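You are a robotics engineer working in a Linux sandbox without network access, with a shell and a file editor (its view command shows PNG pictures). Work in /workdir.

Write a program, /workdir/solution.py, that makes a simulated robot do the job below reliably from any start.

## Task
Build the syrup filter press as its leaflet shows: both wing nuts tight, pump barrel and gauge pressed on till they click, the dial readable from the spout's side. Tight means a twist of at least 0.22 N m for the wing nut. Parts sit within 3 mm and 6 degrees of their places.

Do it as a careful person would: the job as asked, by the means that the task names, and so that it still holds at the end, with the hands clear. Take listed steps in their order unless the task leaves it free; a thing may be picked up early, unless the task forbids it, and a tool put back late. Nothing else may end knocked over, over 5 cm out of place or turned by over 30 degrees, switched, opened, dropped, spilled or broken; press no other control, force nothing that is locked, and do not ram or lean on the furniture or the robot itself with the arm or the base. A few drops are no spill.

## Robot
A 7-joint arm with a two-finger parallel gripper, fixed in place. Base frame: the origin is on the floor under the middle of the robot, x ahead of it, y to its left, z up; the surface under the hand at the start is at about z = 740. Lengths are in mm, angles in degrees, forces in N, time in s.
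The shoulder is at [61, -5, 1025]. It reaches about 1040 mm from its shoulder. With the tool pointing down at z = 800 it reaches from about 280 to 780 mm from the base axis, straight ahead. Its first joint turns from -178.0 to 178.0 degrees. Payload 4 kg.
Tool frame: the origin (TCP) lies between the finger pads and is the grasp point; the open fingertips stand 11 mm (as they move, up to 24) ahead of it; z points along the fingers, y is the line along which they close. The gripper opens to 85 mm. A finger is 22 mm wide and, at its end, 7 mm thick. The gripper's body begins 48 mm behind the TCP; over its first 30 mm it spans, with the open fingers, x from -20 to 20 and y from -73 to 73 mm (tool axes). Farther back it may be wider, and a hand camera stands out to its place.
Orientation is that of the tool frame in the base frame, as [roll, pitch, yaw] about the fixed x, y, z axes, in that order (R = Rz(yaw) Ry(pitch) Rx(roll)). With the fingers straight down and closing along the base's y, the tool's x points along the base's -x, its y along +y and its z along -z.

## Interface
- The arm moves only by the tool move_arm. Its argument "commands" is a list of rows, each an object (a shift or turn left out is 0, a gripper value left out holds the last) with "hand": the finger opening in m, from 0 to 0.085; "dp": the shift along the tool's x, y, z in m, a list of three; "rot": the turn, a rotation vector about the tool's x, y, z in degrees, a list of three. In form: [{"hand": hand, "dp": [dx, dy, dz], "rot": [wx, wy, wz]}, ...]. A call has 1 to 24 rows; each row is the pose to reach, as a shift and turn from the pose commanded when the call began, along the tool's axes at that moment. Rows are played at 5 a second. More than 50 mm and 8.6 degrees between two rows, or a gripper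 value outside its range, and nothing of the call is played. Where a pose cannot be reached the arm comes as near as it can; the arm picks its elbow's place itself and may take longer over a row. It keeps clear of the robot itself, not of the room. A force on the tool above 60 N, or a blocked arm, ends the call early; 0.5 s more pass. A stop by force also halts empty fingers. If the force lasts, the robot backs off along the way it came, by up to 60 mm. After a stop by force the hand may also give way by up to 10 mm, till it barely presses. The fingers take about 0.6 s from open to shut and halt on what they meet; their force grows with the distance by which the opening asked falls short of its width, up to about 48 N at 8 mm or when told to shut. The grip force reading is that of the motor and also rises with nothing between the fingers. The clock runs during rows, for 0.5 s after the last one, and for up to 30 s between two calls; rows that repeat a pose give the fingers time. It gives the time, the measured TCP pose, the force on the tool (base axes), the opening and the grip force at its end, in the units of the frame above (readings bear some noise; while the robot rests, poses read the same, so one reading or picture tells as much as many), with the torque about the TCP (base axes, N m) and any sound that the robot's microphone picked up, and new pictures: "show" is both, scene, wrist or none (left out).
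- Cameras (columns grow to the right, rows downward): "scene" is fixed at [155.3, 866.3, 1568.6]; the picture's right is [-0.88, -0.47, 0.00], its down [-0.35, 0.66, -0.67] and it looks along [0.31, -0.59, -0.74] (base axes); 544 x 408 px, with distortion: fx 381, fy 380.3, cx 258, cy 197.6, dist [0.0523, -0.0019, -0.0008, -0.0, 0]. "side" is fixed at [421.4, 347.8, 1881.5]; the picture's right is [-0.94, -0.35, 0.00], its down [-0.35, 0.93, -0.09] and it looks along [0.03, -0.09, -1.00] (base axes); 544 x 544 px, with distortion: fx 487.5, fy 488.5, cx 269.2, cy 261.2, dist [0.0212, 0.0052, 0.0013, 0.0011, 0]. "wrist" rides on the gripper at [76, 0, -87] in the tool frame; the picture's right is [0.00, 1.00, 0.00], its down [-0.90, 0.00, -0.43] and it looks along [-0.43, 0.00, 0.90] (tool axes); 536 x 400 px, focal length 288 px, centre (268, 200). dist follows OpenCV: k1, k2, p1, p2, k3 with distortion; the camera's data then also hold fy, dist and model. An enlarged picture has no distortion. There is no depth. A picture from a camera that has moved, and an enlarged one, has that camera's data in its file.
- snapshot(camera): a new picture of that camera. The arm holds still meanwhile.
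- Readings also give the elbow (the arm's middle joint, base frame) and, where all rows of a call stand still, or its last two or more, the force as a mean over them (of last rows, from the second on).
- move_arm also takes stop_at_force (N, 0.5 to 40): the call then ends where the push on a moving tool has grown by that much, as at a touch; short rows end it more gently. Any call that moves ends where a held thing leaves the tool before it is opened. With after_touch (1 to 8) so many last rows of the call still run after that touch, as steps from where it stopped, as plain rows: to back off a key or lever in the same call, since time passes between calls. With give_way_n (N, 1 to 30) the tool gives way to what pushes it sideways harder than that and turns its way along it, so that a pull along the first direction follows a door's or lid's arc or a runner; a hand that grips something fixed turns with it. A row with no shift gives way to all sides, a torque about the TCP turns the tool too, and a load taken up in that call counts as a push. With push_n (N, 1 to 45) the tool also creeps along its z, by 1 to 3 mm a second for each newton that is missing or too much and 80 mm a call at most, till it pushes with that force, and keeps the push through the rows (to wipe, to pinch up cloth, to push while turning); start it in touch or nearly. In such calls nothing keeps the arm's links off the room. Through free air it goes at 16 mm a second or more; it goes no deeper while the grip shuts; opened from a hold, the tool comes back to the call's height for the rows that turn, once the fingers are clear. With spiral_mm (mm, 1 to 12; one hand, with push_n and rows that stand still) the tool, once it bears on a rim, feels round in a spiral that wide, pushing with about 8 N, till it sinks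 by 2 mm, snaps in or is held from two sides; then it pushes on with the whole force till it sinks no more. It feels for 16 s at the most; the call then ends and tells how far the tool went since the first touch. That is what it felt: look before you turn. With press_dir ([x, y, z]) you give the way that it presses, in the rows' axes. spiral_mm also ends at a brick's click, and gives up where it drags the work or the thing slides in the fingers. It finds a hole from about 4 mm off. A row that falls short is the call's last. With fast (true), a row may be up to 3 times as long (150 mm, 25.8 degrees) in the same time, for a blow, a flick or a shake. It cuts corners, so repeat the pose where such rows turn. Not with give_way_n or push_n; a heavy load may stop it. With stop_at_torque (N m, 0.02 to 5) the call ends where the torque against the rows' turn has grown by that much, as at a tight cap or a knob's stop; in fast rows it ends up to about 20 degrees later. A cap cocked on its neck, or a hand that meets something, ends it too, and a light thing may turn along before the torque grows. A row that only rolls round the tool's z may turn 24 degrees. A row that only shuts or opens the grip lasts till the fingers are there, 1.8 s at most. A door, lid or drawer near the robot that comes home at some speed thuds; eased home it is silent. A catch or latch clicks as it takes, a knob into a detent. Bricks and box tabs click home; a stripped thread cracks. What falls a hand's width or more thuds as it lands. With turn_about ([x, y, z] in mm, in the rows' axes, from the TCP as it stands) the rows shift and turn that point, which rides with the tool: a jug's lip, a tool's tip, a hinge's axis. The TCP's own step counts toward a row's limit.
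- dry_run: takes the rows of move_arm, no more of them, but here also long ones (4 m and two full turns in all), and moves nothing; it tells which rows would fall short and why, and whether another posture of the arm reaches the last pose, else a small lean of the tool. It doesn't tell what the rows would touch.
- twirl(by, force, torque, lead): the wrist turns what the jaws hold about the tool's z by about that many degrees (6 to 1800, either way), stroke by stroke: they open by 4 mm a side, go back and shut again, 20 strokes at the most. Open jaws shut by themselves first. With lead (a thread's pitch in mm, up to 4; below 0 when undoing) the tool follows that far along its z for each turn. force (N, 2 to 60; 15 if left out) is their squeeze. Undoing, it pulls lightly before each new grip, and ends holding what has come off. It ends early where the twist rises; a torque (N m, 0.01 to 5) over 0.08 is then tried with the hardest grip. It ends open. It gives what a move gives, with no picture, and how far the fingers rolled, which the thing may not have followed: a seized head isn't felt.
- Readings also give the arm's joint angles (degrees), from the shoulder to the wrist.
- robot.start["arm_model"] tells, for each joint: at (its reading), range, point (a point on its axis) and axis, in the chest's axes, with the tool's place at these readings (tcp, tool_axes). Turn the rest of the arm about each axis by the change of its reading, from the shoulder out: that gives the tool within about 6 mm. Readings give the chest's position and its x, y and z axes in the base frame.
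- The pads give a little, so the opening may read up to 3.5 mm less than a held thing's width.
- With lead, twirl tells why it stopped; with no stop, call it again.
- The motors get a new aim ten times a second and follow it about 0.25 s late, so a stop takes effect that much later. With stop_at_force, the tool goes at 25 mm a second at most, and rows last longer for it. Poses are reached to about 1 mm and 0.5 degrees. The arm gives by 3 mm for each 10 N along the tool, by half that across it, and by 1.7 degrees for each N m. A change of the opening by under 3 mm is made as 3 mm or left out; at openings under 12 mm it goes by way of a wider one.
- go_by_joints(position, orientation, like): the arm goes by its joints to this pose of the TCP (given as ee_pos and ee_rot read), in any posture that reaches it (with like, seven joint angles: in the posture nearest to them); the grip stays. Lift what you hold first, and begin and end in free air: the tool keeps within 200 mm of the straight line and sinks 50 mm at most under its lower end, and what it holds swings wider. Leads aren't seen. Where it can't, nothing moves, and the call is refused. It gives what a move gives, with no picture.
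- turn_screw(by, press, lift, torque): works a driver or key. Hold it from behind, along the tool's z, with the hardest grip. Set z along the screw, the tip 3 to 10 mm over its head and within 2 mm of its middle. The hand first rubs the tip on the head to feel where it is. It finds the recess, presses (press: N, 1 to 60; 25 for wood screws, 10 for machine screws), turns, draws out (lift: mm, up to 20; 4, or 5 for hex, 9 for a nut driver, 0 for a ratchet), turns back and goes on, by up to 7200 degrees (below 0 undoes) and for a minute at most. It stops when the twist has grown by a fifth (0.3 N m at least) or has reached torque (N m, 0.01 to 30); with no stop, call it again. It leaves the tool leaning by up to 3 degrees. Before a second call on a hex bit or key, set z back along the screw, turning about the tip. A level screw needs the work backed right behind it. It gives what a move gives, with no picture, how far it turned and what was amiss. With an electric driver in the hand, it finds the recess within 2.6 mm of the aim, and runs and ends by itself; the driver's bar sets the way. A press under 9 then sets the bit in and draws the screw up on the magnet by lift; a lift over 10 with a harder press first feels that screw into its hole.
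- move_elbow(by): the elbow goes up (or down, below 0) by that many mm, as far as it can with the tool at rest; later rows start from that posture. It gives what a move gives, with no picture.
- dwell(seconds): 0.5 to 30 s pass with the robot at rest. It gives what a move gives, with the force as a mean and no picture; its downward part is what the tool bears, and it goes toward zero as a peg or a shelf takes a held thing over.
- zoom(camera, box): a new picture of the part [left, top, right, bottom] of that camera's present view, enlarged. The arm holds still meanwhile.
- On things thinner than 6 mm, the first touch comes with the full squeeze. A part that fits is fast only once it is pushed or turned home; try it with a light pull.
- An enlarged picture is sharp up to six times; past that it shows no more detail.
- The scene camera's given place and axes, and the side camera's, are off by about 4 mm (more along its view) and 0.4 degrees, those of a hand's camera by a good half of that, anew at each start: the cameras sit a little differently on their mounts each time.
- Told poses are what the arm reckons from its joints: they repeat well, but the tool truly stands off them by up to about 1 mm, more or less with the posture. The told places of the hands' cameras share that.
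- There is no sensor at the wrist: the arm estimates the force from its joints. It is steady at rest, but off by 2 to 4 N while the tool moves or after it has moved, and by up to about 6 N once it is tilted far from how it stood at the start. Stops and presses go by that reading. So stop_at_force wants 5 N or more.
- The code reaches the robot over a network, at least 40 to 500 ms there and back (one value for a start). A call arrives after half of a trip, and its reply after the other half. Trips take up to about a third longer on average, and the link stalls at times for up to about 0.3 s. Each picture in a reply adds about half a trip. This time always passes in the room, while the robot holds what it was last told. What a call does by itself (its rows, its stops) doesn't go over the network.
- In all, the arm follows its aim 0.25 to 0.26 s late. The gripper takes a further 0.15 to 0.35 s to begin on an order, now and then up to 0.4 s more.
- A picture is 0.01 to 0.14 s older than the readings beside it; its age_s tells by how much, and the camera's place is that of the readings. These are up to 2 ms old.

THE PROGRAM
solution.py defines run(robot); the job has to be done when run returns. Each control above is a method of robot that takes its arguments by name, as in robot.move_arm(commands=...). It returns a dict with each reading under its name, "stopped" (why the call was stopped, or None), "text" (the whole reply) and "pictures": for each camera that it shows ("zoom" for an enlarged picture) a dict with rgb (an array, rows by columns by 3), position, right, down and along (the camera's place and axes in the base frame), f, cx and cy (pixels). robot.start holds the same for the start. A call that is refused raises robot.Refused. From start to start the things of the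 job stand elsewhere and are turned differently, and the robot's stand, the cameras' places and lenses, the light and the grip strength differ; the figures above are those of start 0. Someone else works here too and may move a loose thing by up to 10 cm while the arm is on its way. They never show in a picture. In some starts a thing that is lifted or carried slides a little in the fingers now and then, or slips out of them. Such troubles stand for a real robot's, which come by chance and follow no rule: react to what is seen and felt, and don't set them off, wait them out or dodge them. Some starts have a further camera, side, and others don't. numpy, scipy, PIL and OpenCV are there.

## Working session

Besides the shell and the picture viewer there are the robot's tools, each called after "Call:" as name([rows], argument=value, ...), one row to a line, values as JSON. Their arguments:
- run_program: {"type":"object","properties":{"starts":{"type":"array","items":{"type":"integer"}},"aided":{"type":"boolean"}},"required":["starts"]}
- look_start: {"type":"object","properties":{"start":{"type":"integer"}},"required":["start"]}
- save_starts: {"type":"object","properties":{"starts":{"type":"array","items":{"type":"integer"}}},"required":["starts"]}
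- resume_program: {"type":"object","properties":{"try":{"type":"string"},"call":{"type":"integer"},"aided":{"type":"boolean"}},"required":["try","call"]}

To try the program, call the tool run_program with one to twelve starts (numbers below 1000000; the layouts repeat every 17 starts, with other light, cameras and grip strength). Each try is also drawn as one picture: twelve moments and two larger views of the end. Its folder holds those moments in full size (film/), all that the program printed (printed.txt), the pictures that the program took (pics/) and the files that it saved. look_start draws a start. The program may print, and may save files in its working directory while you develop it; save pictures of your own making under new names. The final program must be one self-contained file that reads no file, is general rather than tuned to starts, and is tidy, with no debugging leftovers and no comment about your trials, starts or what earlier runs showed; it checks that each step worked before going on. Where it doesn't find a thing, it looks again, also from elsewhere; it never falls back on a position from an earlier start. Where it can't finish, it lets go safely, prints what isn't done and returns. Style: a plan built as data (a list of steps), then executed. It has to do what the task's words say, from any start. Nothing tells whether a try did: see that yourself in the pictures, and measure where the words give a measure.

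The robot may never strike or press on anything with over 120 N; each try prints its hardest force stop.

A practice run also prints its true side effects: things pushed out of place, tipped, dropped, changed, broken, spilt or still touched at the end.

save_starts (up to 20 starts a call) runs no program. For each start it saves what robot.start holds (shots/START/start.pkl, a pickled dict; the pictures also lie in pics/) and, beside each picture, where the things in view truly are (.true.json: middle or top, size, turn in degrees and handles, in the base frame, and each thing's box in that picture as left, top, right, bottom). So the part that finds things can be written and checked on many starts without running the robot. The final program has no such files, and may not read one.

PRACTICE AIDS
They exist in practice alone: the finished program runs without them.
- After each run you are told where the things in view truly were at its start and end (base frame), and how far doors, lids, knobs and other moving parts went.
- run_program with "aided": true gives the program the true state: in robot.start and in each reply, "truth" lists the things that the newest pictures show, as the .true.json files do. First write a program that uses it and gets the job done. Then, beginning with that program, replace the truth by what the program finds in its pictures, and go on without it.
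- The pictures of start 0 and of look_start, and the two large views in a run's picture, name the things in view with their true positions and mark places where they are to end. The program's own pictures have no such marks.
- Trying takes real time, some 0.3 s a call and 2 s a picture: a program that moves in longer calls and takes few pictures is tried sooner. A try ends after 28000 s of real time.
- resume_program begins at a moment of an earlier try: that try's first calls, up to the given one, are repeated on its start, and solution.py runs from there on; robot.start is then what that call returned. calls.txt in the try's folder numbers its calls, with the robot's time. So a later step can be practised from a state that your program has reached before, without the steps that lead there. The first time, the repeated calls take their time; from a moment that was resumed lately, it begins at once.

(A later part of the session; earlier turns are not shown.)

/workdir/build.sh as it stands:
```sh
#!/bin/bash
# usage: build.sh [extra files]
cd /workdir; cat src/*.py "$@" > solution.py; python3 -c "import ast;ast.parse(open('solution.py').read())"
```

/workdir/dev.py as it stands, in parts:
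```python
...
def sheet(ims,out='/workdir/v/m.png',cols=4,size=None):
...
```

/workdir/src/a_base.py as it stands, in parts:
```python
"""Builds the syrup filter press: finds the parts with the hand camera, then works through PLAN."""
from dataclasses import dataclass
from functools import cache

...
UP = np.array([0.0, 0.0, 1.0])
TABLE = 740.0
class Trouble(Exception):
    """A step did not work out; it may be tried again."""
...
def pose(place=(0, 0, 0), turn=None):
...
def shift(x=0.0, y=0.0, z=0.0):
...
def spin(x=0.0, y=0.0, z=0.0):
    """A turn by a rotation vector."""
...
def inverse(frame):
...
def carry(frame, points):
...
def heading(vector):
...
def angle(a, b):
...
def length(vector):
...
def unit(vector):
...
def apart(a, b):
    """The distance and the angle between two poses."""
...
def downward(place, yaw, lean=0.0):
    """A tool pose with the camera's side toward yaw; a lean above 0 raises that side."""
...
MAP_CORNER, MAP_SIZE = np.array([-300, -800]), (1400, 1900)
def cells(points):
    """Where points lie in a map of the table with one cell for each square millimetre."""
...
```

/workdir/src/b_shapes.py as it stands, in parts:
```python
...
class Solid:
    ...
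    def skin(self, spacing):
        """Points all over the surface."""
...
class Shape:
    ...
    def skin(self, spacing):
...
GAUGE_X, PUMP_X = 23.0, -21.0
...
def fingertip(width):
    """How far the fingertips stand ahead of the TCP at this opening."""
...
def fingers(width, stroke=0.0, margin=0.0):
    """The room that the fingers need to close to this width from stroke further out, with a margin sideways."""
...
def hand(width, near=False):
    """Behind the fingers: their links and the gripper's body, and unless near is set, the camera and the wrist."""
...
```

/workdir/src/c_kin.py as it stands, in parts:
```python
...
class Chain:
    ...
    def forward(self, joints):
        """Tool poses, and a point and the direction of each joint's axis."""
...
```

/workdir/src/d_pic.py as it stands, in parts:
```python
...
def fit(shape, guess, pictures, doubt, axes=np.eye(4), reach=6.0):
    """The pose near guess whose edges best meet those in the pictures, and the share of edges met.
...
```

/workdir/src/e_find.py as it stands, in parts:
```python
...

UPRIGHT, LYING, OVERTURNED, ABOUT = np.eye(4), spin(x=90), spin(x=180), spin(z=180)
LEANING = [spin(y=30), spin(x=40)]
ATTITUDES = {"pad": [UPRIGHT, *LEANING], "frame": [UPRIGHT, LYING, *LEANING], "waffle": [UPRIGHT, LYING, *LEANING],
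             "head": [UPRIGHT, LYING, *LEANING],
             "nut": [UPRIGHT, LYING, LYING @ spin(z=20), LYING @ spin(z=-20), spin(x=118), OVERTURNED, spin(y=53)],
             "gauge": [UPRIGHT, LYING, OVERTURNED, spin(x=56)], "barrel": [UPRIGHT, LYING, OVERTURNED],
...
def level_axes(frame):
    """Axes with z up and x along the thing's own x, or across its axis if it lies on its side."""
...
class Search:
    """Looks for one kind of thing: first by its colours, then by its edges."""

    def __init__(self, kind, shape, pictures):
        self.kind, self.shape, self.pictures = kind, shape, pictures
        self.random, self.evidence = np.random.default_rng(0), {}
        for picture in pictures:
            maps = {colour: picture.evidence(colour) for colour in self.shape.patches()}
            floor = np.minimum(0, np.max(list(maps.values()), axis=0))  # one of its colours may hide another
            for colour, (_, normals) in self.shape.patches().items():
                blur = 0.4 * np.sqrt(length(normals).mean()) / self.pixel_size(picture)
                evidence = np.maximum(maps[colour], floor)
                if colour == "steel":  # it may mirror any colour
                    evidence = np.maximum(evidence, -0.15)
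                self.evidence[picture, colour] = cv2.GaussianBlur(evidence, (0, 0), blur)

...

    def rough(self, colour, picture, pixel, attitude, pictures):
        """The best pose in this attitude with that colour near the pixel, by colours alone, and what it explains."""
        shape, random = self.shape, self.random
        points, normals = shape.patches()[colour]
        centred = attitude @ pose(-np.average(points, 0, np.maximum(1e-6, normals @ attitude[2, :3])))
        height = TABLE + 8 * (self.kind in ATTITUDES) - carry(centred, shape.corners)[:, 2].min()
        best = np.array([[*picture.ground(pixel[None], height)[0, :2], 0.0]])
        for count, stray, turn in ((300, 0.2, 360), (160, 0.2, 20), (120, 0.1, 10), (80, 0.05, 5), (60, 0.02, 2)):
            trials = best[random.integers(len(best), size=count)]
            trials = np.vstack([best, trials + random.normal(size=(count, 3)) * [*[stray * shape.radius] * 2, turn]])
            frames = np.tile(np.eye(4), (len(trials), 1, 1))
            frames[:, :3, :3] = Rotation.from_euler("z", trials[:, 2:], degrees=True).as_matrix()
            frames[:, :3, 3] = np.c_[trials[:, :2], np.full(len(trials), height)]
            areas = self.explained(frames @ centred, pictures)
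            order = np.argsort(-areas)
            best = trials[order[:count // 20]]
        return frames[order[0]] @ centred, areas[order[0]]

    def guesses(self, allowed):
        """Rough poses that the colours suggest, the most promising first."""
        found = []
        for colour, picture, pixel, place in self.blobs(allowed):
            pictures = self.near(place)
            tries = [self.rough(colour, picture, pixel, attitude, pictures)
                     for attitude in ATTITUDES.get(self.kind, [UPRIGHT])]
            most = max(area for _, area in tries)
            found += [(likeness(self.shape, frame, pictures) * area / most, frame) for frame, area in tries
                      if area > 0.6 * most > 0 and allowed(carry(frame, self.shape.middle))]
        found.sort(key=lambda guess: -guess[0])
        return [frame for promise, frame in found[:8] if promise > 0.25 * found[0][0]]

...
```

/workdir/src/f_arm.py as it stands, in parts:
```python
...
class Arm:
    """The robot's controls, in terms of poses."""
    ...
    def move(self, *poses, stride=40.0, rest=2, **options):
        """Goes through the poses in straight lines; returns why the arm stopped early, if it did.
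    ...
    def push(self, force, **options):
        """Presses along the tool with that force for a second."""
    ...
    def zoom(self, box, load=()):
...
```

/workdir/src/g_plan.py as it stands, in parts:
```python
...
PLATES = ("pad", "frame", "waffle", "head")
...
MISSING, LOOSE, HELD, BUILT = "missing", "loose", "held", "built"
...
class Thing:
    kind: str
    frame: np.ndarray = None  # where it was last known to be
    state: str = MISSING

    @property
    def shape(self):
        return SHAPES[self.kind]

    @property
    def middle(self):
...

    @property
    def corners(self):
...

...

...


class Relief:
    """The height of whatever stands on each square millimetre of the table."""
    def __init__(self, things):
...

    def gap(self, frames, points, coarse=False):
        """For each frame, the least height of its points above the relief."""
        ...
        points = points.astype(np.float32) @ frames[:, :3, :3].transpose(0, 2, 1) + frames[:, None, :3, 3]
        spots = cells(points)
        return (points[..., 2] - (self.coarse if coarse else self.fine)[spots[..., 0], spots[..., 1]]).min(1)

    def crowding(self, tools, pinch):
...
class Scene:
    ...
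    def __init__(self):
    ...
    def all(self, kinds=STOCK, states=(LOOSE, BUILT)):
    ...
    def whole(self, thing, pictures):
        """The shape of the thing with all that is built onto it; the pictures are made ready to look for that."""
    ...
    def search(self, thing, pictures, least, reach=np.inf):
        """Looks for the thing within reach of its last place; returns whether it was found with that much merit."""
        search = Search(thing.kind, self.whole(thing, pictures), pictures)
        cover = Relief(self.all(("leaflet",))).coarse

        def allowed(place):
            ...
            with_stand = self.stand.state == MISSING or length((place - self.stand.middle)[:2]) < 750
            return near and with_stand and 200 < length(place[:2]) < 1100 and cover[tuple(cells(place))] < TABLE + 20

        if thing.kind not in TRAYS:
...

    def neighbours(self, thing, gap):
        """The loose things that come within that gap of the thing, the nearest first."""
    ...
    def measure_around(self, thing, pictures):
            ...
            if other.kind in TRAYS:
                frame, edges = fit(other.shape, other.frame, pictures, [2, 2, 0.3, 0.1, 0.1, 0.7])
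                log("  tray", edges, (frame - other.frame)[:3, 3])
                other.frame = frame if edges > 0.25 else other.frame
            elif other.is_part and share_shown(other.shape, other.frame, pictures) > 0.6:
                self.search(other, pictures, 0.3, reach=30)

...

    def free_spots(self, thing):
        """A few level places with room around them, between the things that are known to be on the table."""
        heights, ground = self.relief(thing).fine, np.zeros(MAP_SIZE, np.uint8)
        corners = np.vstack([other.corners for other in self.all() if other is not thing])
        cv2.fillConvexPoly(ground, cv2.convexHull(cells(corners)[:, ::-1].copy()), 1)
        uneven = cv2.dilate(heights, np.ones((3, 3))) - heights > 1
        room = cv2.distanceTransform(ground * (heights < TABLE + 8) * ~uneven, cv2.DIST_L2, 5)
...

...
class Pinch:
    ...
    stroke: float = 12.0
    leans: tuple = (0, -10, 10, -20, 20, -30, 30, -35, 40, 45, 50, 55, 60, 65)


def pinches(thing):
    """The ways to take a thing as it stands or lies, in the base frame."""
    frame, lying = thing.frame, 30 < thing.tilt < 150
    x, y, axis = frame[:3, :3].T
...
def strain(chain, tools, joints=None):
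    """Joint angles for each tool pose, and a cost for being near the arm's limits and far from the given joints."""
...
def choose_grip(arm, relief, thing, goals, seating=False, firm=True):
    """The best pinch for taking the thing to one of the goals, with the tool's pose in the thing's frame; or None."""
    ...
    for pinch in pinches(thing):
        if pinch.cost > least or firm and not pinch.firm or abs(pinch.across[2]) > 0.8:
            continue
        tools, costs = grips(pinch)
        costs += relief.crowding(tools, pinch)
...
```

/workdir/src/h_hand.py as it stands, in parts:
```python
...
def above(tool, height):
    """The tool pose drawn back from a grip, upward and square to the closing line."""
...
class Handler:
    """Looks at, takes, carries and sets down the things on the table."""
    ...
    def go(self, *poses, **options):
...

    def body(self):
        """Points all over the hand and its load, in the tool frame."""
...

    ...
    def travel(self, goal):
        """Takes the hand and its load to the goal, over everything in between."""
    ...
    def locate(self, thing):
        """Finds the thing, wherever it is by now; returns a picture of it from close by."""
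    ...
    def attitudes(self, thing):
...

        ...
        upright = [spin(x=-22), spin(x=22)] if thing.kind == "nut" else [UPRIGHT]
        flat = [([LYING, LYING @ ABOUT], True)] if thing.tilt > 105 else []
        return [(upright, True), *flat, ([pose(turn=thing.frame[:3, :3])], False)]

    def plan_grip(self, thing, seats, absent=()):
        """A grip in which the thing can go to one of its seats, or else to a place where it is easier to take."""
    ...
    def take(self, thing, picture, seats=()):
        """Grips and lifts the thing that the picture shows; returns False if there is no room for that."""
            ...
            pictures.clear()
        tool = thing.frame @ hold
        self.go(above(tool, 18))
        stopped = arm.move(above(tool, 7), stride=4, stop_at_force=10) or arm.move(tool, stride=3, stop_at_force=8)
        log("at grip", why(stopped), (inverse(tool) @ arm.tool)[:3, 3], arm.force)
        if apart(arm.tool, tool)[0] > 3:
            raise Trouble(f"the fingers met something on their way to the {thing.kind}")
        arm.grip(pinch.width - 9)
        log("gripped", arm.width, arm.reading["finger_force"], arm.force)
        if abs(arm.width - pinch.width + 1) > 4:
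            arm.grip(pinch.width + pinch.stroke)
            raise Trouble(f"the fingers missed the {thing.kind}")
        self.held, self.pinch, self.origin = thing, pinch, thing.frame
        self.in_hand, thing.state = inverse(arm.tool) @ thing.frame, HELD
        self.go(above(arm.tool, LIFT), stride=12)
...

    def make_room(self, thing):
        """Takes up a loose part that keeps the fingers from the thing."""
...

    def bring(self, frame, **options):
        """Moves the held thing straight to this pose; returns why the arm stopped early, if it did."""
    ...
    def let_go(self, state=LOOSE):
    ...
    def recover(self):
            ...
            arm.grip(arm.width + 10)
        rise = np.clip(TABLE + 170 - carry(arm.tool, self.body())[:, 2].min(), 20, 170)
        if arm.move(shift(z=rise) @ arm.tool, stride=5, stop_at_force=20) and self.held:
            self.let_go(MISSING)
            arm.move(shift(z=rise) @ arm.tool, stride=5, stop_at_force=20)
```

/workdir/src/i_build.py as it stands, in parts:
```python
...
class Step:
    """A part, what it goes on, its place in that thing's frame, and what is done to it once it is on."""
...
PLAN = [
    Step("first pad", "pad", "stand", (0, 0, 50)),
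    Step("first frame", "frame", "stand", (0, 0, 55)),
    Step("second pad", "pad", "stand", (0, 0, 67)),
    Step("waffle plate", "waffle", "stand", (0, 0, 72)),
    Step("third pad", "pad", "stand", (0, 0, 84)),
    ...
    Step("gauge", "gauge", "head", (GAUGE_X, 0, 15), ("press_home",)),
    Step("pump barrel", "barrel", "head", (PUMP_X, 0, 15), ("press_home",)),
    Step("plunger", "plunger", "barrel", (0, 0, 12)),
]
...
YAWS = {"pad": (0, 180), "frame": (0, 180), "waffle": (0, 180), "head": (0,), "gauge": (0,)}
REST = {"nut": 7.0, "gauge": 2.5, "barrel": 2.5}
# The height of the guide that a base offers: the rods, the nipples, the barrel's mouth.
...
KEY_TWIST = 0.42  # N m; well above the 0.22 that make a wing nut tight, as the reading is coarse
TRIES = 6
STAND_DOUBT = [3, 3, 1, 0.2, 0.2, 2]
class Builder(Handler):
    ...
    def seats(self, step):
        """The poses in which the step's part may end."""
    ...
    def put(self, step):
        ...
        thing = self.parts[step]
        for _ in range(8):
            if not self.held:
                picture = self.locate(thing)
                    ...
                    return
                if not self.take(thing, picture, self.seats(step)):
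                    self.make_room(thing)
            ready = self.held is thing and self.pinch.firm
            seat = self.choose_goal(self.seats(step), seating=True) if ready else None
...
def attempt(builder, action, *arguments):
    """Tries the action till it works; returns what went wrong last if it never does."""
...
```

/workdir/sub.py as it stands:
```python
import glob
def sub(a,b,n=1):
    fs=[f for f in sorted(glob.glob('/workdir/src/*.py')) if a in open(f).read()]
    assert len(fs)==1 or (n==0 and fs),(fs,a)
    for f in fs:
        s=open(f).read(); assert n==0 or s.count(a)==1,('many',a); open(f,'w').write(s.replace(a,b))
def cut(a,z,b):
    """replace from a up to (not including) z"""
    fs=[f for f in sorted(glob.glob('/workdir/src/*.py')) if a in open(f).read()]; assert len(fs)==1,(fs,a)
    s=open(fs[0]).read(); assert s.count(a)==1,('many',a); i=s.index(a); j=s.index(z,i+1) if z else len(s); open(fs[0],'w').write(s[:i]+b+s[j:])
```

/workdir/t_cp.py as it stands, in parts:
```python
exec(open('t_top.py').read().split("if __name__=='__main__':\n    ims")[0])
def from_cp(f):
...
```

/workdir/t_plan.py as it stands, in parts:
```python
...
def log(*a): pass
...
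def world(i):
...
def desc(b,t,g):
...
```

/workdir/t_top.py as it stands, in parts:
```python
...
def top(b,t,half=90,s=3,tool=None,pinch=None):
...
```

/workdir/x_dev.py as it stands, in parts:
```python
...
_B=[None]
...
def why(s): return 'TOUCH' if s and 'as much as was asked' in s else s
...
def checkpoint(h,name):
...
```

View /workdir/v/m.png

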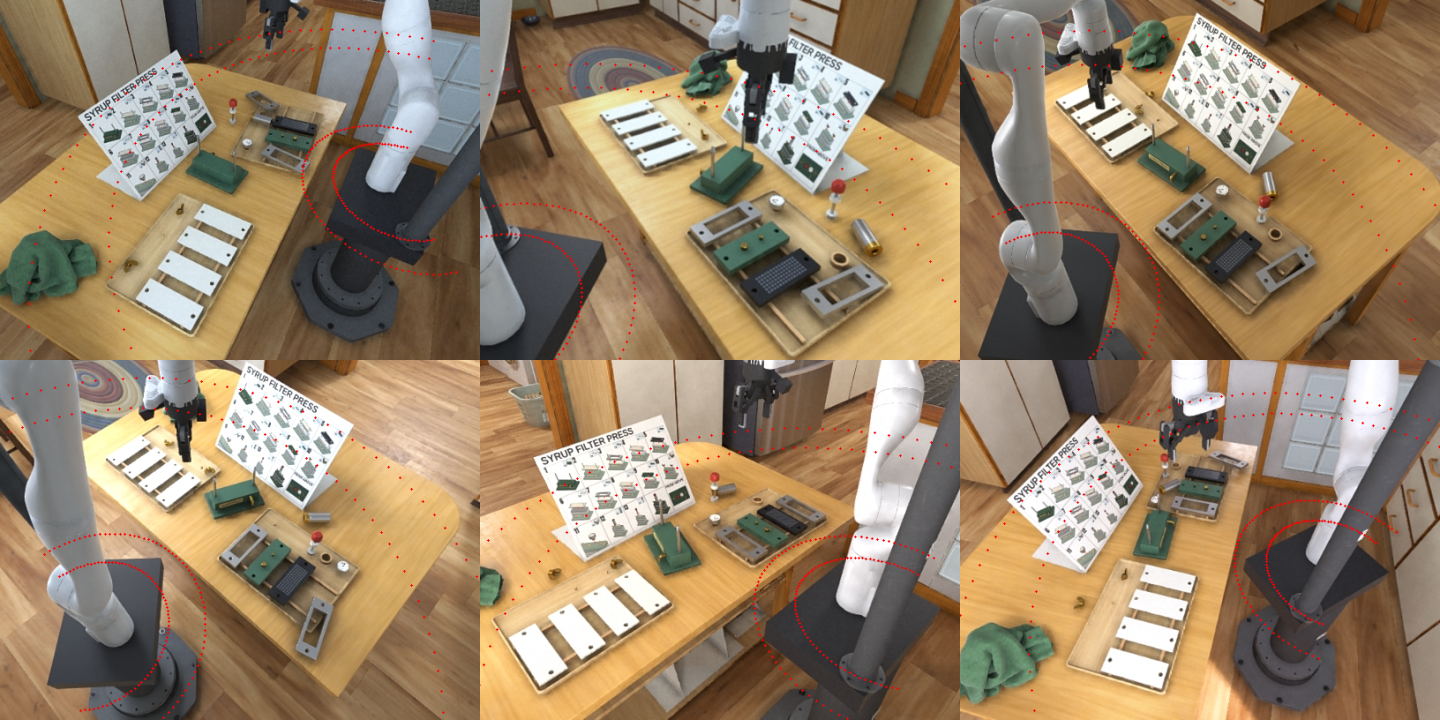

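```bash
cd /workdir && ls runs/002_start0 runs/003_start0 runs/004_start0 | tr '\n' ' '; df -h . | tail -1; du -sh runs; ls runs/019_start38/pics | head -3; ls runs/018_start40/pics | wc -l
```

```text
runs/002_start0: calls.txt film.png printed.txt solution.py  runs/003_start0: calls.txt film.png pics.pkl printed.txt solution.py  runs/004_start0: calls.txt film.png printed.txt solution.py /dev/vda        252G  3.3G   78G   5% /
1.8G	runs
204_zoom.json
204_zoom.png
205_zoom.json
580
```

```bash
cd /workdir && cat > solution.py <<'E'
import numpy as np, cv2
from scipy.spatial.transform import Rotation
def run(robot):
    z=np.array([np.cos(np.radians(-12)),0,np.sin(np.radians(-12))])
    robot.go_by_joints(position=[560,130,1010],orientation=list(Rotation.from_matrix((Rotation.from_euler('y',-62,degrees=True)*Rotation.from_euler('x',180,degrees=True)).as_matrix()).as_euler('xyz',degrees=True)))
    p=robot.zoom(camera='wrist',box=[0,0,536,400])['pictures']['zoom']
    cv2.imwrite('whole.png',p['rgb'][...,::-1])
    R=np.array([p['right'],p['down'],p['along']])
    for n,(y,zz) in enumerate([(310,790),(200,790),(90,790),(40,790),(200,860),(90,860)]):
        q=R@(np.array([690+(zz-740)*.57,y,zz])-p['position']); u=p['cx']+p['f']*q[0]/q[2]; v=p['cy']+p['f']*q[1]/q[2]
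        u=np.clip(u,90,446); v=np.clip(v,67,333)
        cv2.imwrite('leaf%d.png'%n,robot.zoom(camera='wrist',box=[u-90,v-67,u+90,v+67])['pictures']['zoom']['rgb'][...,::-1])
E
```

```text
(no output)
```

Call:
run_program(starts=[0], aided=true)

```text
start 0: the program ran to its end; ended at 7 s after 8 calls; force stops 0; side effects: none; picture: runs/020_start0/film.png
truly, at the start (base frame, mm): filter press stand middle [541.0, 213.0, 809.0], turned -4.0 degrees; filter pad middle [428.0, 647.0, 760.0], turned 0.0 degrees; open frame middle [361.0, 69.0, 764.0], turned -8.0 degrees; filter pad middle [428.0, 559.0, 760.0], turned 0.0 degrees; waffle plate middle [393.0, -110.0, 764.0], turned 7.0 degrees; filter pad middle [428.0, 471.0, 760.0], turned 0.0 degrees; open frame middle [566.0, -205.0, 757.0], turned -31.0 degrees; filter pad middle [428.0, 383.0, 760.0], turned 0.0 degrees; head plate middle [383.0, -23.0, 771.0], turned 7.0 degrees; pump plunger middle [616.0, -47.0, 792.0], turned 84.0 degrees; wing nut middle [576.0, 612.0, 755.0], turned -111.0 degrees; wing nut middle [558.0, 405.0, 757.0], turned -90.0 degrees; pump barrel middle [517.0, -88.0, 762.0], turned -88.0 degrees; pressure gauge middle [504.0, 63.0, 760.0], turned -83.0 degrees; press plate tray middle [430.0, -61.0, 750.0], turned -83.0 degrees
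truly, at the end (base frame, mm): filter press stand middle [541.0, 213.0, 809.0], turned -4.0 degrees; filter pad middle [428.0, 647.0, 760.0], turned 0.0 degrees; open frame middle [361.0, 69.0, 764.0], turned -8.0 degrees; filter pad middle [428.0, 559.0, 760.0], turned 0.0 degrees; waffle plate middle [393.0, -110.0, 764.0], turned 7.0 degrees; filter pad middle [428.0, 471.0, 760.0], turned 0.0 degrees; open frame middle [566.0, -205.0, 757.0], turned -31.0 degrees; filter pad middle [428.0, 383.0, 760.0], turned 0.0 degrees; head plate middle [383.0, -23.0, 771.0], turned 7.0 degrees; pump plunger middle [616.0, -47.0, 792.0], turned 84.0 degrees; wing nut middle [576.0, 612.0, 755.0], turned -111.0 degrees; wing nut middle [558.0, 405.0, 757.0], turned -90.0 degrees; pump barrel middle [517.0, -88.0, 762.0], turned -88.0 degrees; pressure gauge middle [504.0, 63.0, 760.0], turned -83.0 degrees; filter press leaflet middle [770.0, 207.0, 873.0], turned -94.0 degrees; press plate tray middle [430.0, -61.0, 750.0], turned -83.0 degrees
```

```bash
cd /workdir && ./build.sh x_dev.py; python3 - <<'E'
import cv2,numpy as np
d='runs/020_start0/'
ims=[cv2.imread(d+n+'.png') for n in ('whole','leaf0','leaf1','leaf2','leaf3','leaf5')]
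ims=[cv2.resize(i,(500,373),interpolation=cv2.INTER_AREA) for i in ims]
cv2.imwrite('v/m.png',np.vstack([np.hstack(ims[:3]),np.hstack(ims[3:])]))
E
```

```text
(no output)
```

View /workdir/v/m.png

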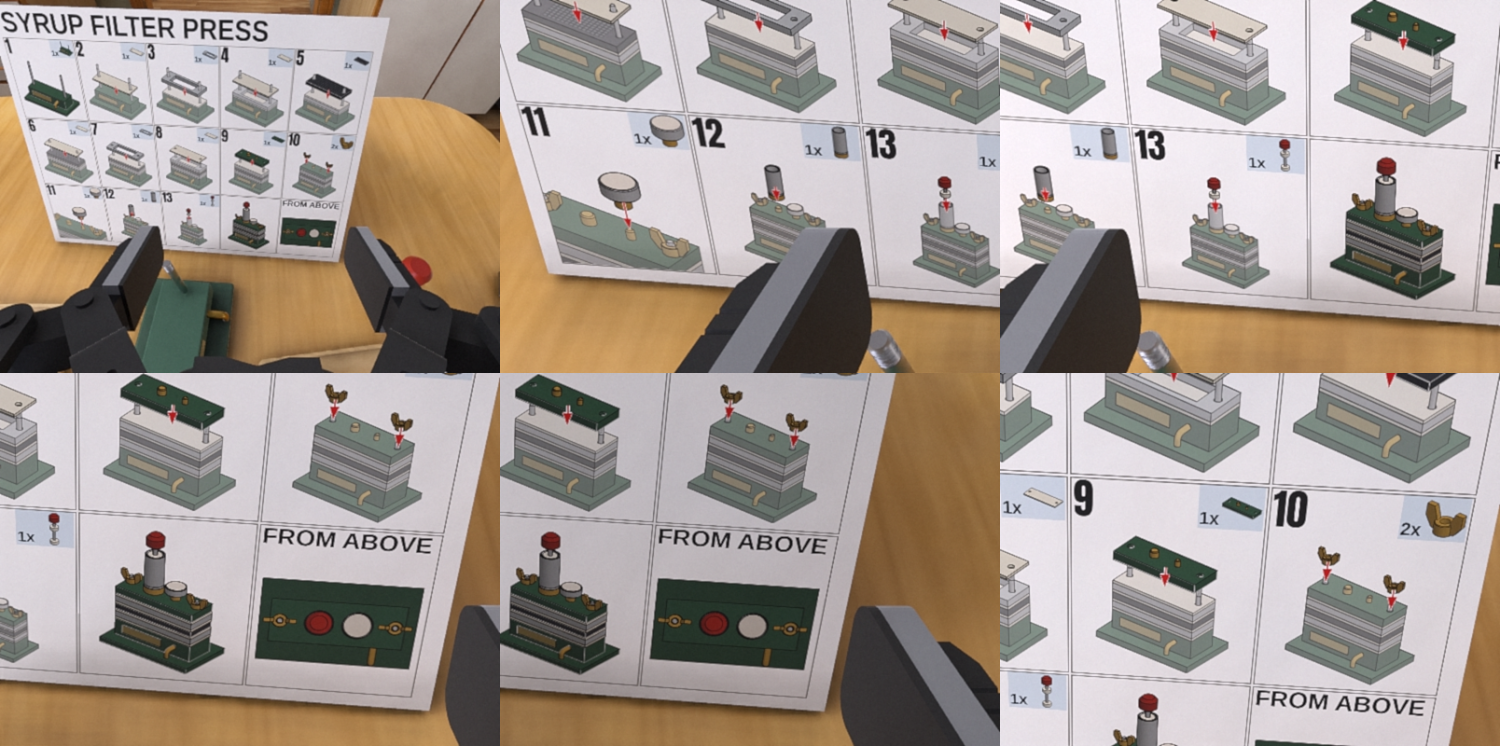

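```bash
cd /workdir && cp -r src src_old3 && python3 - <<'E'
from sub import *
# plunger
sub('Step("plunger", "plunger", "barrel", (0, 0, 12))','Step("plunger", "plunger", "barrel", (0, 0, 17.5))')
sub('REST = {"nut": 7.0, "gauge": 2.5, "barrel": 2.5}','REST = {"nut": 7.0, "gauge": 2.5, "barrel": 4.0}')
sub('Step("pump barrel", "barrel", "head", (PUMP_X, 0, 15)','Step("pump barrel", "barrel", "head", (PUMP_X, 0, 16)')
sub('TRIES = 6','TRIES = 12')
sub('from dataclasses import dataclass\n','from dataclasses import dataclass, field\n')
# attitudes
sub('''UPRIGHT, LYING, OVERTURNED, ABOUT = np.eye(4), spin(x=90), spin(x=180), spin(z=180)
LEANING = [spin(y=30), spin(x=40)]
ATTITUDES = {"pad": [UPRIGHT, *LEANING], "frame": [UPRIGHT, LYING, *LEANING], "waffle": [UPRIGHT, LYING, *LEANING],
             "head": [UPRIGHT, LYING, *LEANING],
''','''UPRIGHT, LYING, ON_END, OVERTURNED, ABOUT = np.eye(4), spin(x=90), spin(y=90), spin(x=180), spin(z=180)
PLATE_ATTITUDES = [UPRIGHT, spin(y=25), spin(y=55), spin(x=35), spin(x=65), LYING]
ATTITUDES = {"pad": PLATE_ATTITUDES, "frame": PLATE_ATTITUDES, "waffle": PLATE_ATTITUDES,
             "head": [*PLATE_ATTITUDES, ON_END],
''')
# search on top of other things
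sub('''    def __init__(self, kind, shape, pictures):
        self.kind, self.shape, self.pictures = kind, shape, pictures
''','''    def __init__(self, kind, shape, pictures, relief):
        self.kind, self.shape, self.pictures, self.relief = kind, shape, pictures, relief
''')
sub('''    def rough(self, colour, picture, pixel, attitude, pictures):''','''    def floors(self, picture, pixel):
        """The levels on which a thing at this pixel may lie: the table or a tray, and whatever else is behind it."""
        if self.kind not in ATTITUDES:
            return [TABLE]
        levels = TABLE + np.arange(124, 20, -4)
        behind = [level for level in levels if self.relief.height(picture.ground(pixel[None], level))[0] >= level]
        return [TABLE + 8, *behind[:1]]

    def rough(self, colour, picture, pixel, attitude, floor, pictures):''')
sub('''        height = TABLE + 8 * (self.kind in ATTITUDES) - carry(centred, shape.corners)[:, 2].min()
''','''        height = floor - carry(centred, shape.corners)[:, 2].min()
''')
sub('''            tries = [self.rough(colour, picture, pixel, attitude, pictures)
                     for attitude in ATTITUDES.get(self.kind, [UPRIGHT])]
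''','''            tries = [self.rough(colour, picture, pixel, attitude, floor, pictures)
                     for floor in self.floors(picture, pixel) for attitude in ATTITUDES.get(self.kind, [UPRIGHT])]
''')
sub('''        search = Search(thing.kind, self.whole(thing, pictures), pictures)
''','''        search = Search(thing.kind, self.whole(thing, pictures), pictures, self.relief(thing))
''')
sub('''    def gap(self, frames, points, coarse=False):''','''    def height(self, points, coarse=False):
        spots = cells(points)
        return (self.coarse if coarse else self.fine)[spots[..., 0], spots[..., 1]]

    def gap(self, frames, points, coarse=False):''')
sub('''        spots = cells(points)
        return (points[..., 2] - (self.coarse if coarse else self.fine)[spots[..., 0], spots[..., 1]]).min(1)
''','''        return (points[..., 2] - self.height(points, coarse)).min(1)
''')
sub('''        cover = Relief(self.all(("leaflet",))).coarse
''','''        leaflet = Relief(self.all(("leaflet",)))
''')
sub('''            return near and with_stand and 200 < length(place[:2]) < 1100 and cover[tuple(cells(place))] < TABLE + 20
''','''            return near and with_stand and 200 < length(place[:2]) < 1100 and leaflet.height(place, True) < TABLE + 20
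''')
sub('''    state: str = MISSING

''','''    state: str = MISSING
    failed: list = field(default_factory=list)  # pinches that did not get hold of it
    visited: list = field(default_factory=list)  # places from and toward which it has been pushed

''')
# ground
sub('''    def free_spots(self, thing):
        """A few level places with room around them, between the things that are known to be on the table."""
        heights, ground = self.relief(thing).fine, np.zeros(MAP_SIZE, np.uint8)
        corners = np.vstack([other.corners for other in self.all() if other is not thing])
        cv2.fillConvexPoly(ground, cv2.convexHull(cells(corners)[:, ::-1].copy()), 1)
        uneven''','''    def ground(self, thing):
        """A map of what is surely table: the area between the other things."""
        corners = np.vstack([other.corners for other in self.all() if other is not thing])
        return cv2.fillConvexPoly(np.zeros(MAP_SIZE, np.uint8), cv2.convexHull(cells(corners)[:, ::-1].copy()), 1)

    def free_spots(self, thing):
        """A few level places with room around them."""
        heights, ground = self.relief(thing).fine, self.ground(thing)
        uneven''')
sub('''    leans: tuple = (0, -10, 10, -20, 20, -30, 30, -35, 40, 45, 50, 55, 60, 65)
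''','''    leans: tuple = (0, -10, 10, -20, 20, -30, 30, -35, 40, 45, 50, 55, 60, 65)

    def resembles(self, other, within):
        return (self.width == other.width and length(self.point - other.point) < within
                and abs(self.across @ other.across) > 0.93)
''')
sub('''        if pinch.cost > least or firm and not pinch.firm or abs(pinch.across[2]) > 0.8:
            continue
''','''        has_failed = any(pinch.resembles(other, thing.shape.radius / 4) for other in thing.failed)
        if pinch.cost > least or firm and not pinch.firm or abs(pinch.across[2]) > 0.8 or has_failed:
            continue
''')
open('src/g_plan.py','a').write('''

# ---------------------------------------------------------------- choosing a push

def settled(relief, thing, frame):
    """Roughly the pose in which the thing comes to rest from this one: it sinks, and a plate also tips toward level."""
    shape, axis = thing.shape, frame[:3, 2] * np.sign(frame[2, 2] + 0.02)
    tip = unit(np.cross(axis, UP)) * angle(axis, UP) * (thing.kind in PLATES)
    pivot = pose(carry(frame, shape.middle))
    frames = [pivot @ spin(*share * tip) @ inverse(pivot) @ frame for share in np.linspace(0, 1, 7)]
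    core = shape.middle + (shape.skin(4) - shape.middle) * (1 - 4 / np.ptp(shape.corners, axis=0))  # 2 mm inside
    gaps = relief.gap(frames, core)
    return shift(z=2 - gaps.max()) @ frames[gaps.argmax()]


def pushes(arm, scene, thing):
    """Straight pushes as (cost, way, distance): cheap ones lead to where it can be gripped, dear ones just elsewhere."""
    relief, found = scene.relief(thing), []
    beyond = cv2.distanceTransform(1 - scene.ground(thing), cv2.DIST_L2, 5)
    for turn in range(0, 360, 30):
        way = (level_axes(thing.frame) @ spin(z=turn))[:3, 0]
        frame, distance, grippable = settled(relief, thing, thing.frame), 0, []
        while distance < 120 and len(grippable) < 2:
            moved = Thing(thing.kind, settled(relief, thing, pose(5 * way) @ frame))
            rises = moved.middle[2] > carry(frame, thing.shape.middle)[2] + 2.5
            if rises or beyond[tuple(cells(moved.middle))] > beyond[tuple(cells(thing.middle))] + 10:
                break
            frame, distance = moved.frame, distance + 5
            if distance % 15 == 0 and choose_grip(arm, relief, moved, frame[None], firm=False):
                grippable.append(distance)
        if distance >= 10:
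            distance = grippable[-1] if grippable else min(distance, 60)
            cost = distance / 30 - len(grippable) if grippable else 8 - distance / 20
            repeats = sum(length((thing.middle + distance * way - place)[:2]) < 15 for place in thing.visited)
            found.append((cost + 1.5 * (turn % 90 > 0) + 6 * repeats, way, distance))
    return sorted(found, key=lambda push: push[0])


def push_path(chain, relief, thing, way, distance):
    """Tool poses along which the shut fingers, as low as they can go, push the thing that far; or None."""
    own, tips, body = Relief([thing]), fingers(0, 0, 1.5).skin(3), hand(0).skin(12)
    alongs = np.arange(-thing.shape.radius - 40, distance, 3)
    aside = np.cross(UP, way)
    half = np.ptp(thing.corners @ aside) / 2
    options = [(share, yaw, lean) for share in (0, -0.3, 0.3, -0.6, 0.6) for yaw in range(0, 360, 45)
               for lean in (0, -15, 15, -30, 30)]
    for share, yaw, lean in sorted(options, key=lambda o: 5 * abs(o[0]) + (o[1] % 90 > 0) + abs(o[2]) / 15):
        tool = downward(thing.middle + share * half * aside, heading(way) + yaw, lean) @ shift(z=-fingertip(0))
        line = np.array([pose(along * way) @ tool for along in alongs])
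        # How far each pose has to be raised to pass over the other things, and over the thing itself.
        floor = np.maximum(1 - relief.gap(line, tips), 5 - relief.gap(line, body, coarse=True))
        over = -own.gap(line, tips)
        touch = np.argmax(over - floor > 2.5)
        if touch < 2:
            continue
        span = slice(touch - 2, touch + 1 + distance // 3)
        lifts = np.maximum.accumulate(floor[span][::-1])[::-1].clip(over[touch:touch + 3].max() - 14)
        path = np.array([shift(z=lift) @ tool for lift, tool in zip(lifts, line[span])])
        meets = over[touch] - lifts[2] > 2.5 and over[touch - 2] < lifts[0] + 0.5
        if meets and own.gap(path[0], body)[0] > 0 and np.isfinite(strain(chain, path[[0, -1]])[1]).all():
            return path
    return None
''')
# take
sub('''        tool = thing.frame @ hold
        self.go(above(tool, 18))
        stopped = arm.move(above(tool, 7), stride=4, stop_at_force=10) or arm.move(tool, stride=3, stop_at_force=8)
        log("at grip", why(stopped), (inverse(tool) @ arm.tool)[:3, 3], arm.force)
        if apart(arm.tool, tool)[0] > 3:
            raise Trouble(f"the fingers met something on their way to the {thing.kind}")
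''','''        tool = thing.frame @ hold
        room = self.scene.relief(thing).gap(tool, fingers(pinch.width, pinch.stroke).skin(3))[0]
        deepest = shift(z=-room - 0.5) @ tool if room < 2.5 else tool  # near the floor, the fingers go right down to it
        self.go(above(tool, 18))
        thing.failed.append(pinch)
        stopped = arm.move(above(tool, 7), stride=4, stop_at_force=10) or arm.move(deepest, stride=3, stop_at_force=8)
        log("at grip", why(stopped), (inverse(tool) @ arm.tool)[:3, 3], arm.force, "room", room)
        if (arm.tool - tool)[2, 3] > 3:
            raise Trouble(f"the fingers met something on their way to the {thing.kind}")
''')
sub('''        self.held, self.pinch, self.origin = thing, pinch, thing.frame
''','''        thing.failed.pop()
        self.held, self.pinch, self.origin = thing, pinch, thing.frame
''')
cut('''    def make_room(self, thing):''','''    def bring(self''','''    def clear_beside(self, thing):
        """Takes up a loose part that keeps the fingers from the thing; returns whether there is one."""
        others = [other for other in self.scene.neighbours(thing, 80) if other.is_part]
        for absent in (*([other] for other in others), others):
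            if absent and self.plan_grip(thing, (), absent):
                for other in absent:
                    if self.plan_grip(other, ()) and self.take(other, self.locate(other)):
                        return True
        return False

    def push_clear(self, thing):
        """Pushes the thing with the shut fingers toward where there is room to take it."""
        arm, relief = self.arm, self.scene.relief(thing)
        for cost, way, distance in pushes(arm, self.scene, thing):
            path = push_path(arm.chain, relief, thing, way, distance)
            if path is not None:
                break
        else:
            thing.failed.clear()
            raise Trouble(f"there is no room to take the {thing.kind}")
        log("push", thing.kind, cost, way, distance, "from", path[0, :3, 3], "slant", angle(path[0, :3, 2], -UP))
        thing.visited += [thing.middle, thing.middle + distance * way]
        arm.opening = 0
        self.travel(shift(z=thing.corners[:, 2].max() + 45 - path[0, 2, 3]) @ path[0])
        self.go(shift(z=15) @ path[0], stride=10, stop_at_force=12)
        stopped = arm.move(path[0], stride=3, stop_at_force=8)
        log("push down", why(stopped), (arm.tool - path[0])[:3, 3], arm.force)
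        if apart(arm.tool, path[0])[0] < 4:
            stopped = arm.move(*path[1:], stop_at_force=12)
            log("pushed", why(stopped), (arm.tool - path[-1])[:3, 3], arm.force)
            thing.frame = settled(relief, thing, pose(max(0, (arm.tool - path[2])[:3, 3] @ way) * way) @ thing.frame)
            arm.move(pose(2 * UP - 3 * way) @ arm.tool)
        self.rise()

''')
sub('''        rise = np.clip(TABLE + 170 - carry(arm.tool, self.body())[:, 2].min(), 20, 170)
        if arm.move(shift(z=rise) @ arm.tool, stride=5, stop_at_force=20) and self.held:
            self.let_go(MISSING)
            arm.move(shift(z=rise) @ arm.tool, stride=5, stop_at_force=20)
''','''        if self.rise() and self.held:
            self.let_go(MISSING)
            self.rise()
''')
sub('''    def body(self):''','''    def rise(self):
        """Draws the hand straight up into free air; returns why it stopped early, if it did."""
        height = np.clip(TABLE + 170 - carry(self.arm.tool, self.body())[:, 2].min(), 20, 170)
        return self.arm.move(shift(z=height) @ self.arm.tool, stride=5, stop_at_force=20)

    def body(self):''')
sub('''                if not self.take(thing, picture, self.seats(step)):
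                    self.make_room(thing)
''','''                if not (self.take(thing, picture, self.seats(step)) or self.clear_beside(thing)):
                    self.push_clear(thing)
                    continue
''')
sub('''        for _ in range(8):
            if not self.held:''','''        for _ in range(10):
            if not self.held:''')
sub('''        flat = [([LYING, LYING @ ABOUT], True)] if thing.tilt > 105 else []
        return [(upright, True), *flat, ([pose(turn=thing.frame[:3, :3])], False)]
''','''        halfway = ON_END if thing.kind in PLATES else LYING
        turned_half = [([halfway, halfway @ ABOUT], True)] if thing.tilt > 105 else []
        return [(upright, True), *turned_half, ([pose(turn=thing.frame[:3, :3])], False)]
''')
sub('''                frame, edges = fit(other.shape, other.frame, pictures, [2, 2, 0.3, 0.1, 0.1, 0.7])
''','''                frame, edges = fit(other.shape, other.frame, pictures, [2, 2, 0.3, 0.1, 0.1, 0.7])
                pushed, more = fit(other.shape, other.frame, pictures, [12, 12, 0.3, 0.1, 0.1, 3], reach=30)
                frame, edges = (pushed, more) if more > 1.3 * edges else (frame, edges)
''')
E
cat t_plan.py; grep -n "Search(" *.py
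```

```text
from dev import *
load('a_base','b_shapes','c_kin','d_pic','e_find','f_arm','g_plan','h_hand','i_build')
import json
def log(*a): pass
def keep(*a): pass
class FakeArm: pass
def world(i):
    seen={}
    for f in glob.glob(f'shots/{i}/pics/*.true.json'):
        for t in json.load(open(f))['things']: seen[(t['name'],tuple(t['centre']))]=t
    out=[]
    for t in seen.values():
        k={'press plate tray':'plate tray','filter pad tray':'pad tray'}.get(t['name'],NAMES[t['name']])
        out.append(Thing(k,pose(t['centre'])@spin(z=t['yaw'])@spin(x=90 if t['tilt']>60 else 0)@pose(-SHAPES[k].middle),LOOSE))
        if k=='frame' and t['tilt']>2: out[-1].frame[2,3]=max(out[-1].frame[2,3],760)
    pads=[t for t in out if t.kind=='pad']
    if not any(t.kind=='pad tray' for t in out):
        c=np.mean([t.middle for t in pads],0); R=pads[0].frame[:3,:3]
        best=None
        for turn in (90,-90):
            T=pose([c[0],c[1],740],R)@spin(z=turn)@shift(y=42)
            d=min(length((t.middle-carry(T,(0,88,0)))[:2]) for t in out if t.kind=='nut')
            if best is None or d<best[0]: best=d,T
        out.append(Thing('pad tray',best[1],LOOSE))
    st=pickle.load(open(f'shots/{i}/start.pkl','rb'))
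    b=Builder.__new__(Builder); b.scene=Scene(); b.held=b.pinch=b.in_hand=None; b.parts={}
    for t in b.scene.things:
        c=[u for u in out if u.kind==t.kind]
        if c: t.frame,t.state=c[0].frame,LOOSE; out.remove(c[0])
    b.arm=FakeArm(); b.arm.chain=Chain(st); b.arm.joints=np.array(st['joint angles'])
    return b
def desc(b,t,g):
    if g is None: return 'NONE'
    p,h=g; T=t.frame@h
    return 'w%d%s/%d'%(p.width,'' if p.firm else '*',angle(T[:3,2],-UP))
if __name__=='__main__':
  rnd=np.random.default_rng(0); N=int(sys.argv[1]); 
  for i in ([int(x) for x in sys.argv[2:]] or range(17)):
    b=world(i); s=''; t0=time.time()
    for step in PLAN[:8]:
        c=[t for t in b.scene.all((step.part,),(LOOSE,))]
        if c: c[0].frame,c[0].state=b.seats(step)[0],BUILT
    for t in b.scene.all(('nut','barrel','gauge','plunger'),(LOOSE,)):
        if t.tilt<30: continue
        F=t.frame; s+=' | %s r%d'%(t.kind,length(t.middle[:2]-[60,0]))
        for n in range(N):
            t.frame=shift(*rnd.normal(size=3)*[1,1,.3]*(n>0))@F
            s+=' '+desc(b,t,b.plan_grip(t,()))
        t.frame=F
    print(i,s,'%.0fs'%(time.time()-t0),flush=True)
solution.py:993:        search = Search(thing.kind, self.whole(thing, pictures), pictures)
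t_dbg.py:5:S=Search(k,pics,740.)
t_dbg2.py:7:    S=Search(k,pics,740.)
t_g.py:8:    se=Search(kind,S,pics); P=se.near(np.array(u['centre']))
t_k.py:7:    S=Search(k,SHAPES[k],P); t0=time.time(); R=[(S.sharpened(F),F) for F in S.guesses(lambda p:length((p-mid)[:2])<80)+[d['frame']]]
t_near.py:10:        S=Search(k,[q],740.); m,F,info=S.best(S.guesses(lambda P:length((P-u['centre'])[:2])<120))
```

```bash
cd /workdir && export OMP_NUM_THREADS=1; sed -i 's/Search(k,SHAPES\[k\],P)/Search(k,SHAPES[k],P,Relief([]))/' t_k.py; cat > t_drop.py <<'E'
exec(open('t_top.py').read().split("if __name__=='__main__':\n    ims")[0])
def fall(relief,t,F,tilts=True):
    sk=t.shape.skin(3); piv=pose(carry(F,t.shape.middle)); best=np.zeros(2)
    for step in ((12,4,1.5) if tilts else (0,)):
        for _ in range(4):
            opts=[best+step*np.array([a,b]) for a in(-1,0,1) for b in (-1,0,1)]
            fr=[piv@spin(o[0],o[1],0)@inverse(piv)@F for o in opts]; g=relief.gap(fr,sk); best=opts[g.argmax()]
    return shift(z=-g.max())@fr[g.argmax()]
if __name__=='__main__':
  seed=int(sys.argv[1]); N=int(sys.argv[2]); kinds=sys.argv[3].split(','); ims=[]
  for n in range(seed,seed+N):
    rnd=np.random.default_rng(n); i=n%17; b=world(i); k=kinds[rnd.integers(len(kinds))]
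    nb=rnd.integers(0,8) if k in PLATES else 8
    t=b.scene.all((k,))[-1]
    for step in PLAN[:nb]:
        c=[u for u in b.scene.all((step.part,),(LOOSE,)) if u is not t]
        if c: c[0].frame,c[0].state=b.seats(step)[0],BUILT
    R=b.scene.relief(t); m0=t.middle
    while 1:
        p=m0+(b.scene.stand.middle-m0)*rnd.uniform(0,1)+rnd.normal(size=3)*25
        att=UPRIGHT if k in PLATES else ATTITUDES[k][rnd.integers(1,min(5,len(ATTITUDES[k])))]
        F=fall(R,t,pose([*p[:2],1000])@spin(z=rnd.uniform(0,360))@att@pose(-t.shape.middle),k in PLATES)
        zc=carry(F,t.shape.corners)[:,2].min()
        if zc<TABLE+(32 if k in PLATES else 7) and R.height(carry(F,t.shape.middle))<TABLE+45: break
    t.frame=F; s='%d L%d %s tilt %.0f:'%(n,i,k,t.tilt); t0=time.time(); first=top(b,t,half=150,s=1); ok=False
    for it in range(6):
        g=b.plan_grip(t,())
        if g: s+=' '+desc(b,t,g); ok=True; break
        others=[o for o in b.scene.neighbours(t,80) if o.is_part]
        if any(b.plan_grip(t,(),[o]) and b.plan_grip(o,()) for o in others): s+=' CLEAR'; ok=True; break
        for cost,way,d in pushes(b.arm,b.scene,t):
            path=push_path(b.arm.chain,R,t,way,d)
            if path is not None: break
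            s+=' (x)'
        else: s+=' NOPUSH'; break
        s+=' push %d c%.1f'%(d,cost); t.visited+=[t.middle,t.middle+d*way]; t.frame=fall(R,t,settled(R,t,pose(d*way)@t.frame),k in PLATES)
    if it or not ok: print(s,'OK' if ok else 'FAIL','%.0fs'%(time.time()-t0),flush=True)
    if not ok: cv2.putText(first,str(n),(4,16),0,.6,(255,255,255),2); ims.append(first)
  if ims: sheet(ims,out='v/m%d.png'%seed,cols=min(5,len(ims)))
E
(timeout 560 python3 t_drop.py 0 60 pad,pad,frame,head > v/f1.txt 2>&1 &  timeout 560 python3 t_drop.py 100 60 nut,barrel,gauge,plunger > v/f2.txt 2>&1; wait); cat v/f1.txt; echo; cat v/f2.txt
```

```text
36 L2 pad tilt 65: push 75 c0.5 w58/0 OK 3s
45 L11 head tilt 74: push 15 c-0.5 push 30 c0.5 w58/1 OK 9s
52 L1 head tilt 15: push 30 c-1.0 w58/10 OK 4s
59 L8 head tilt 9: push 45 c-0.5 w58/13 OK 4s

133 L14 gauge tilt 180: push 30 c-1.0 w36/0 OK 5s
```

```bash
cd /workdir && cat > x_drop.py <<'E'
_plain=Arm.call
_D=dict(rnd=None,count={},n=0)
def _dropping(self,control,**a):
    b=_B[0]
    if b and b.held and control in('move_arm','go_by_joints') and 'push_n' not in a and self.width>self.opening+3:
        if _D['rnd'] is None: _D['rnd']=np.random.default_rng(int(abs(self.joints).sum()*1000))
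        rnd=_D['rnd']; secs=7 if control=='go_by_joints' else len(a['commands'])/5
        low=carry(self.tool@b.in_hand,b.held.shape.corners)[:,2].min()
        if 'stop_at_force' in a: secs*=.3
        if _D['count'].get(id(b.held),0)<(2 if b.held.kind!='nut' else 1) and rnd.random()<secs/11:
            _D['count'][id(b.held)]=_D['count'].get(id(b.held),0)+1; _D['n']+=1
            wide=min(85,self.width+7)/1000; shut=self.opening/1000
            if control=='go_by_joints':
                q=self.joints+(np.array(a['like'])-self.joints)*rnd.uniform(.1,1); T=self.chain.forward(q)[0][0]
                try: _plain(self,control,position=list(T[:3,3]),orientation=list(Rotation.from_matrix(T[:3,:3]).as_euler('xyz',degrees=True)),like=list(q))
                except self.robot.Refused: pass
                _plain(self,'move_arm',commands=[dict(hand=wide)])
            else:
                k=rnd.integers(len(a['commands'])); rows=[dict(r,hand=wide) if i>=k else r for i,r in enumerate(a['commands'][:k+3])]
                _plain(self,control,**dict(a,commands=rows)); _plain(self,'move_arm',commands=[dict(hand=wide)])
            log('DROP',_D['n'],b.held.kind,carry(self.tool@b.in_hand,b.held.shape.middle))
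            _plain(self,'move_arm',commands=[dict(hand=wide)]*4)
            r=_plain(self,'move_arm',commands=[dict(hand=shut)]); return dict(r,stopped='test drop')
    return _plain(self,control,**a)
Arm.call=_dropping
for _s in PLAN:
    if _s.part=='nut': _s.finish=()
E
python3 - <<'E'
s=open('x_dev.py').read()
s+='''
_rec=Handler.recover; _T=[0]
def _recover(self):
    _rec(self); _T[0]+=1; checkpoint(self,'t%d'%_T[0])
Handler.recover=_recover
def go_on(builder,first,last=99):
    for step in PLAN[first:last]:
        log("=====",step.name); problem=attempt(builder,builder.perform,step)
        if problem: print('stopped at',step.name,problem); return
        checkpoint(builder,PLAN.index(step)+1)
    attempt(builder,builder.leave)
'''
open('x_dev.py','w').write(s)
E
cat > lg.sh <<'E'
#!/bin/bash
# lg.sh RUN : short digest of each start's log
for d in runs/$1_*; do echo "## $d $(tail -1 $d/log.txt | cut -c1-6)s $(head -c 150 $d/printed.txt | tr '\n' ' ')"; awk '/=====/{s=$3" "$4} /TROUBLE|spiral|DROP|push [a-z]+ .*from|stock/{if($0!~/test drop/) print substr($0,1,110) " @" s}' $d/log.txt | head -${2:-12}; done
E
./build.sh x_dev.py x_drop.py; export OMP_NUM_THREADS=1; python3 t_find.py 3 9 11
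```

```text
3 [ 0.22 -0.45]
  nut        m0.65 d[-1.6 -2.8  7.9] yaw 0 tilt 93/90 total 62
9 [ 0.25 -0.49]
  waffle     m0.60 d[-3.5  0.2 -9. ] yaw 180 tilt 2/0
  plunger    m0.71 d[-1.7  1.  -6.7] yaw 161 tilt 1/0 total 71
11 [ 0.27 -0.5 ]
  pad        m0.73 d[ 0.1 -0.1  1.4] yaw -0 tilt 7/0
  pad        m0.70 d[-0.  -1.   8.7] yaw -180 tilt 5/0
  head       m0.16 d[290.7 674.   46.9] yaw -89 tilt 56/0
  frame NONE
  plate tray NONE total 87
```

```bash
cd /workdir && export OMP_NUM_THREADS=1; python3 t_find.py 11 | grep -v "pad "
```

```text
11 [ 0.27 -0.5 ]
  stand      m0.47 d[ 0.2 -2.2  1.2] yaw 0 tilt 0/0
  leaflet    m0.57 d[-1.3 -3.8 -0.4] yaw 0 tilt 0/0
  head       m0.16 d[290.7 674.   46.9] yaw -89 tilt 56/0
  waffle     m0.46 d[-3.7 -1.4 -1.2] yaw 1 tilt 1/0
  frame      m0.62 d[-2.3 -1.9 -2.7] yaw -179 tilt 8/8
  frame NONE
  plunger    m0.49 d[-1.  -1.5  1.8] yaw 83 tilt 1/0
  barrel     m0.31 d[-2.  -1.5  0.9] yaw -0 tilt 91/90
  gauge      m0.56 d[-1.1 -1.5  2.4] yaw 44 tilt 3/0
  nut        m0.62 d[ 1.  -0.6 -3.2] yaw -1 tilt 87/90
  nut        m0.61 d[ 0.3 -0.8  0.3] yaw -1 tilt 93/90
  plate tray NONE total 97
```

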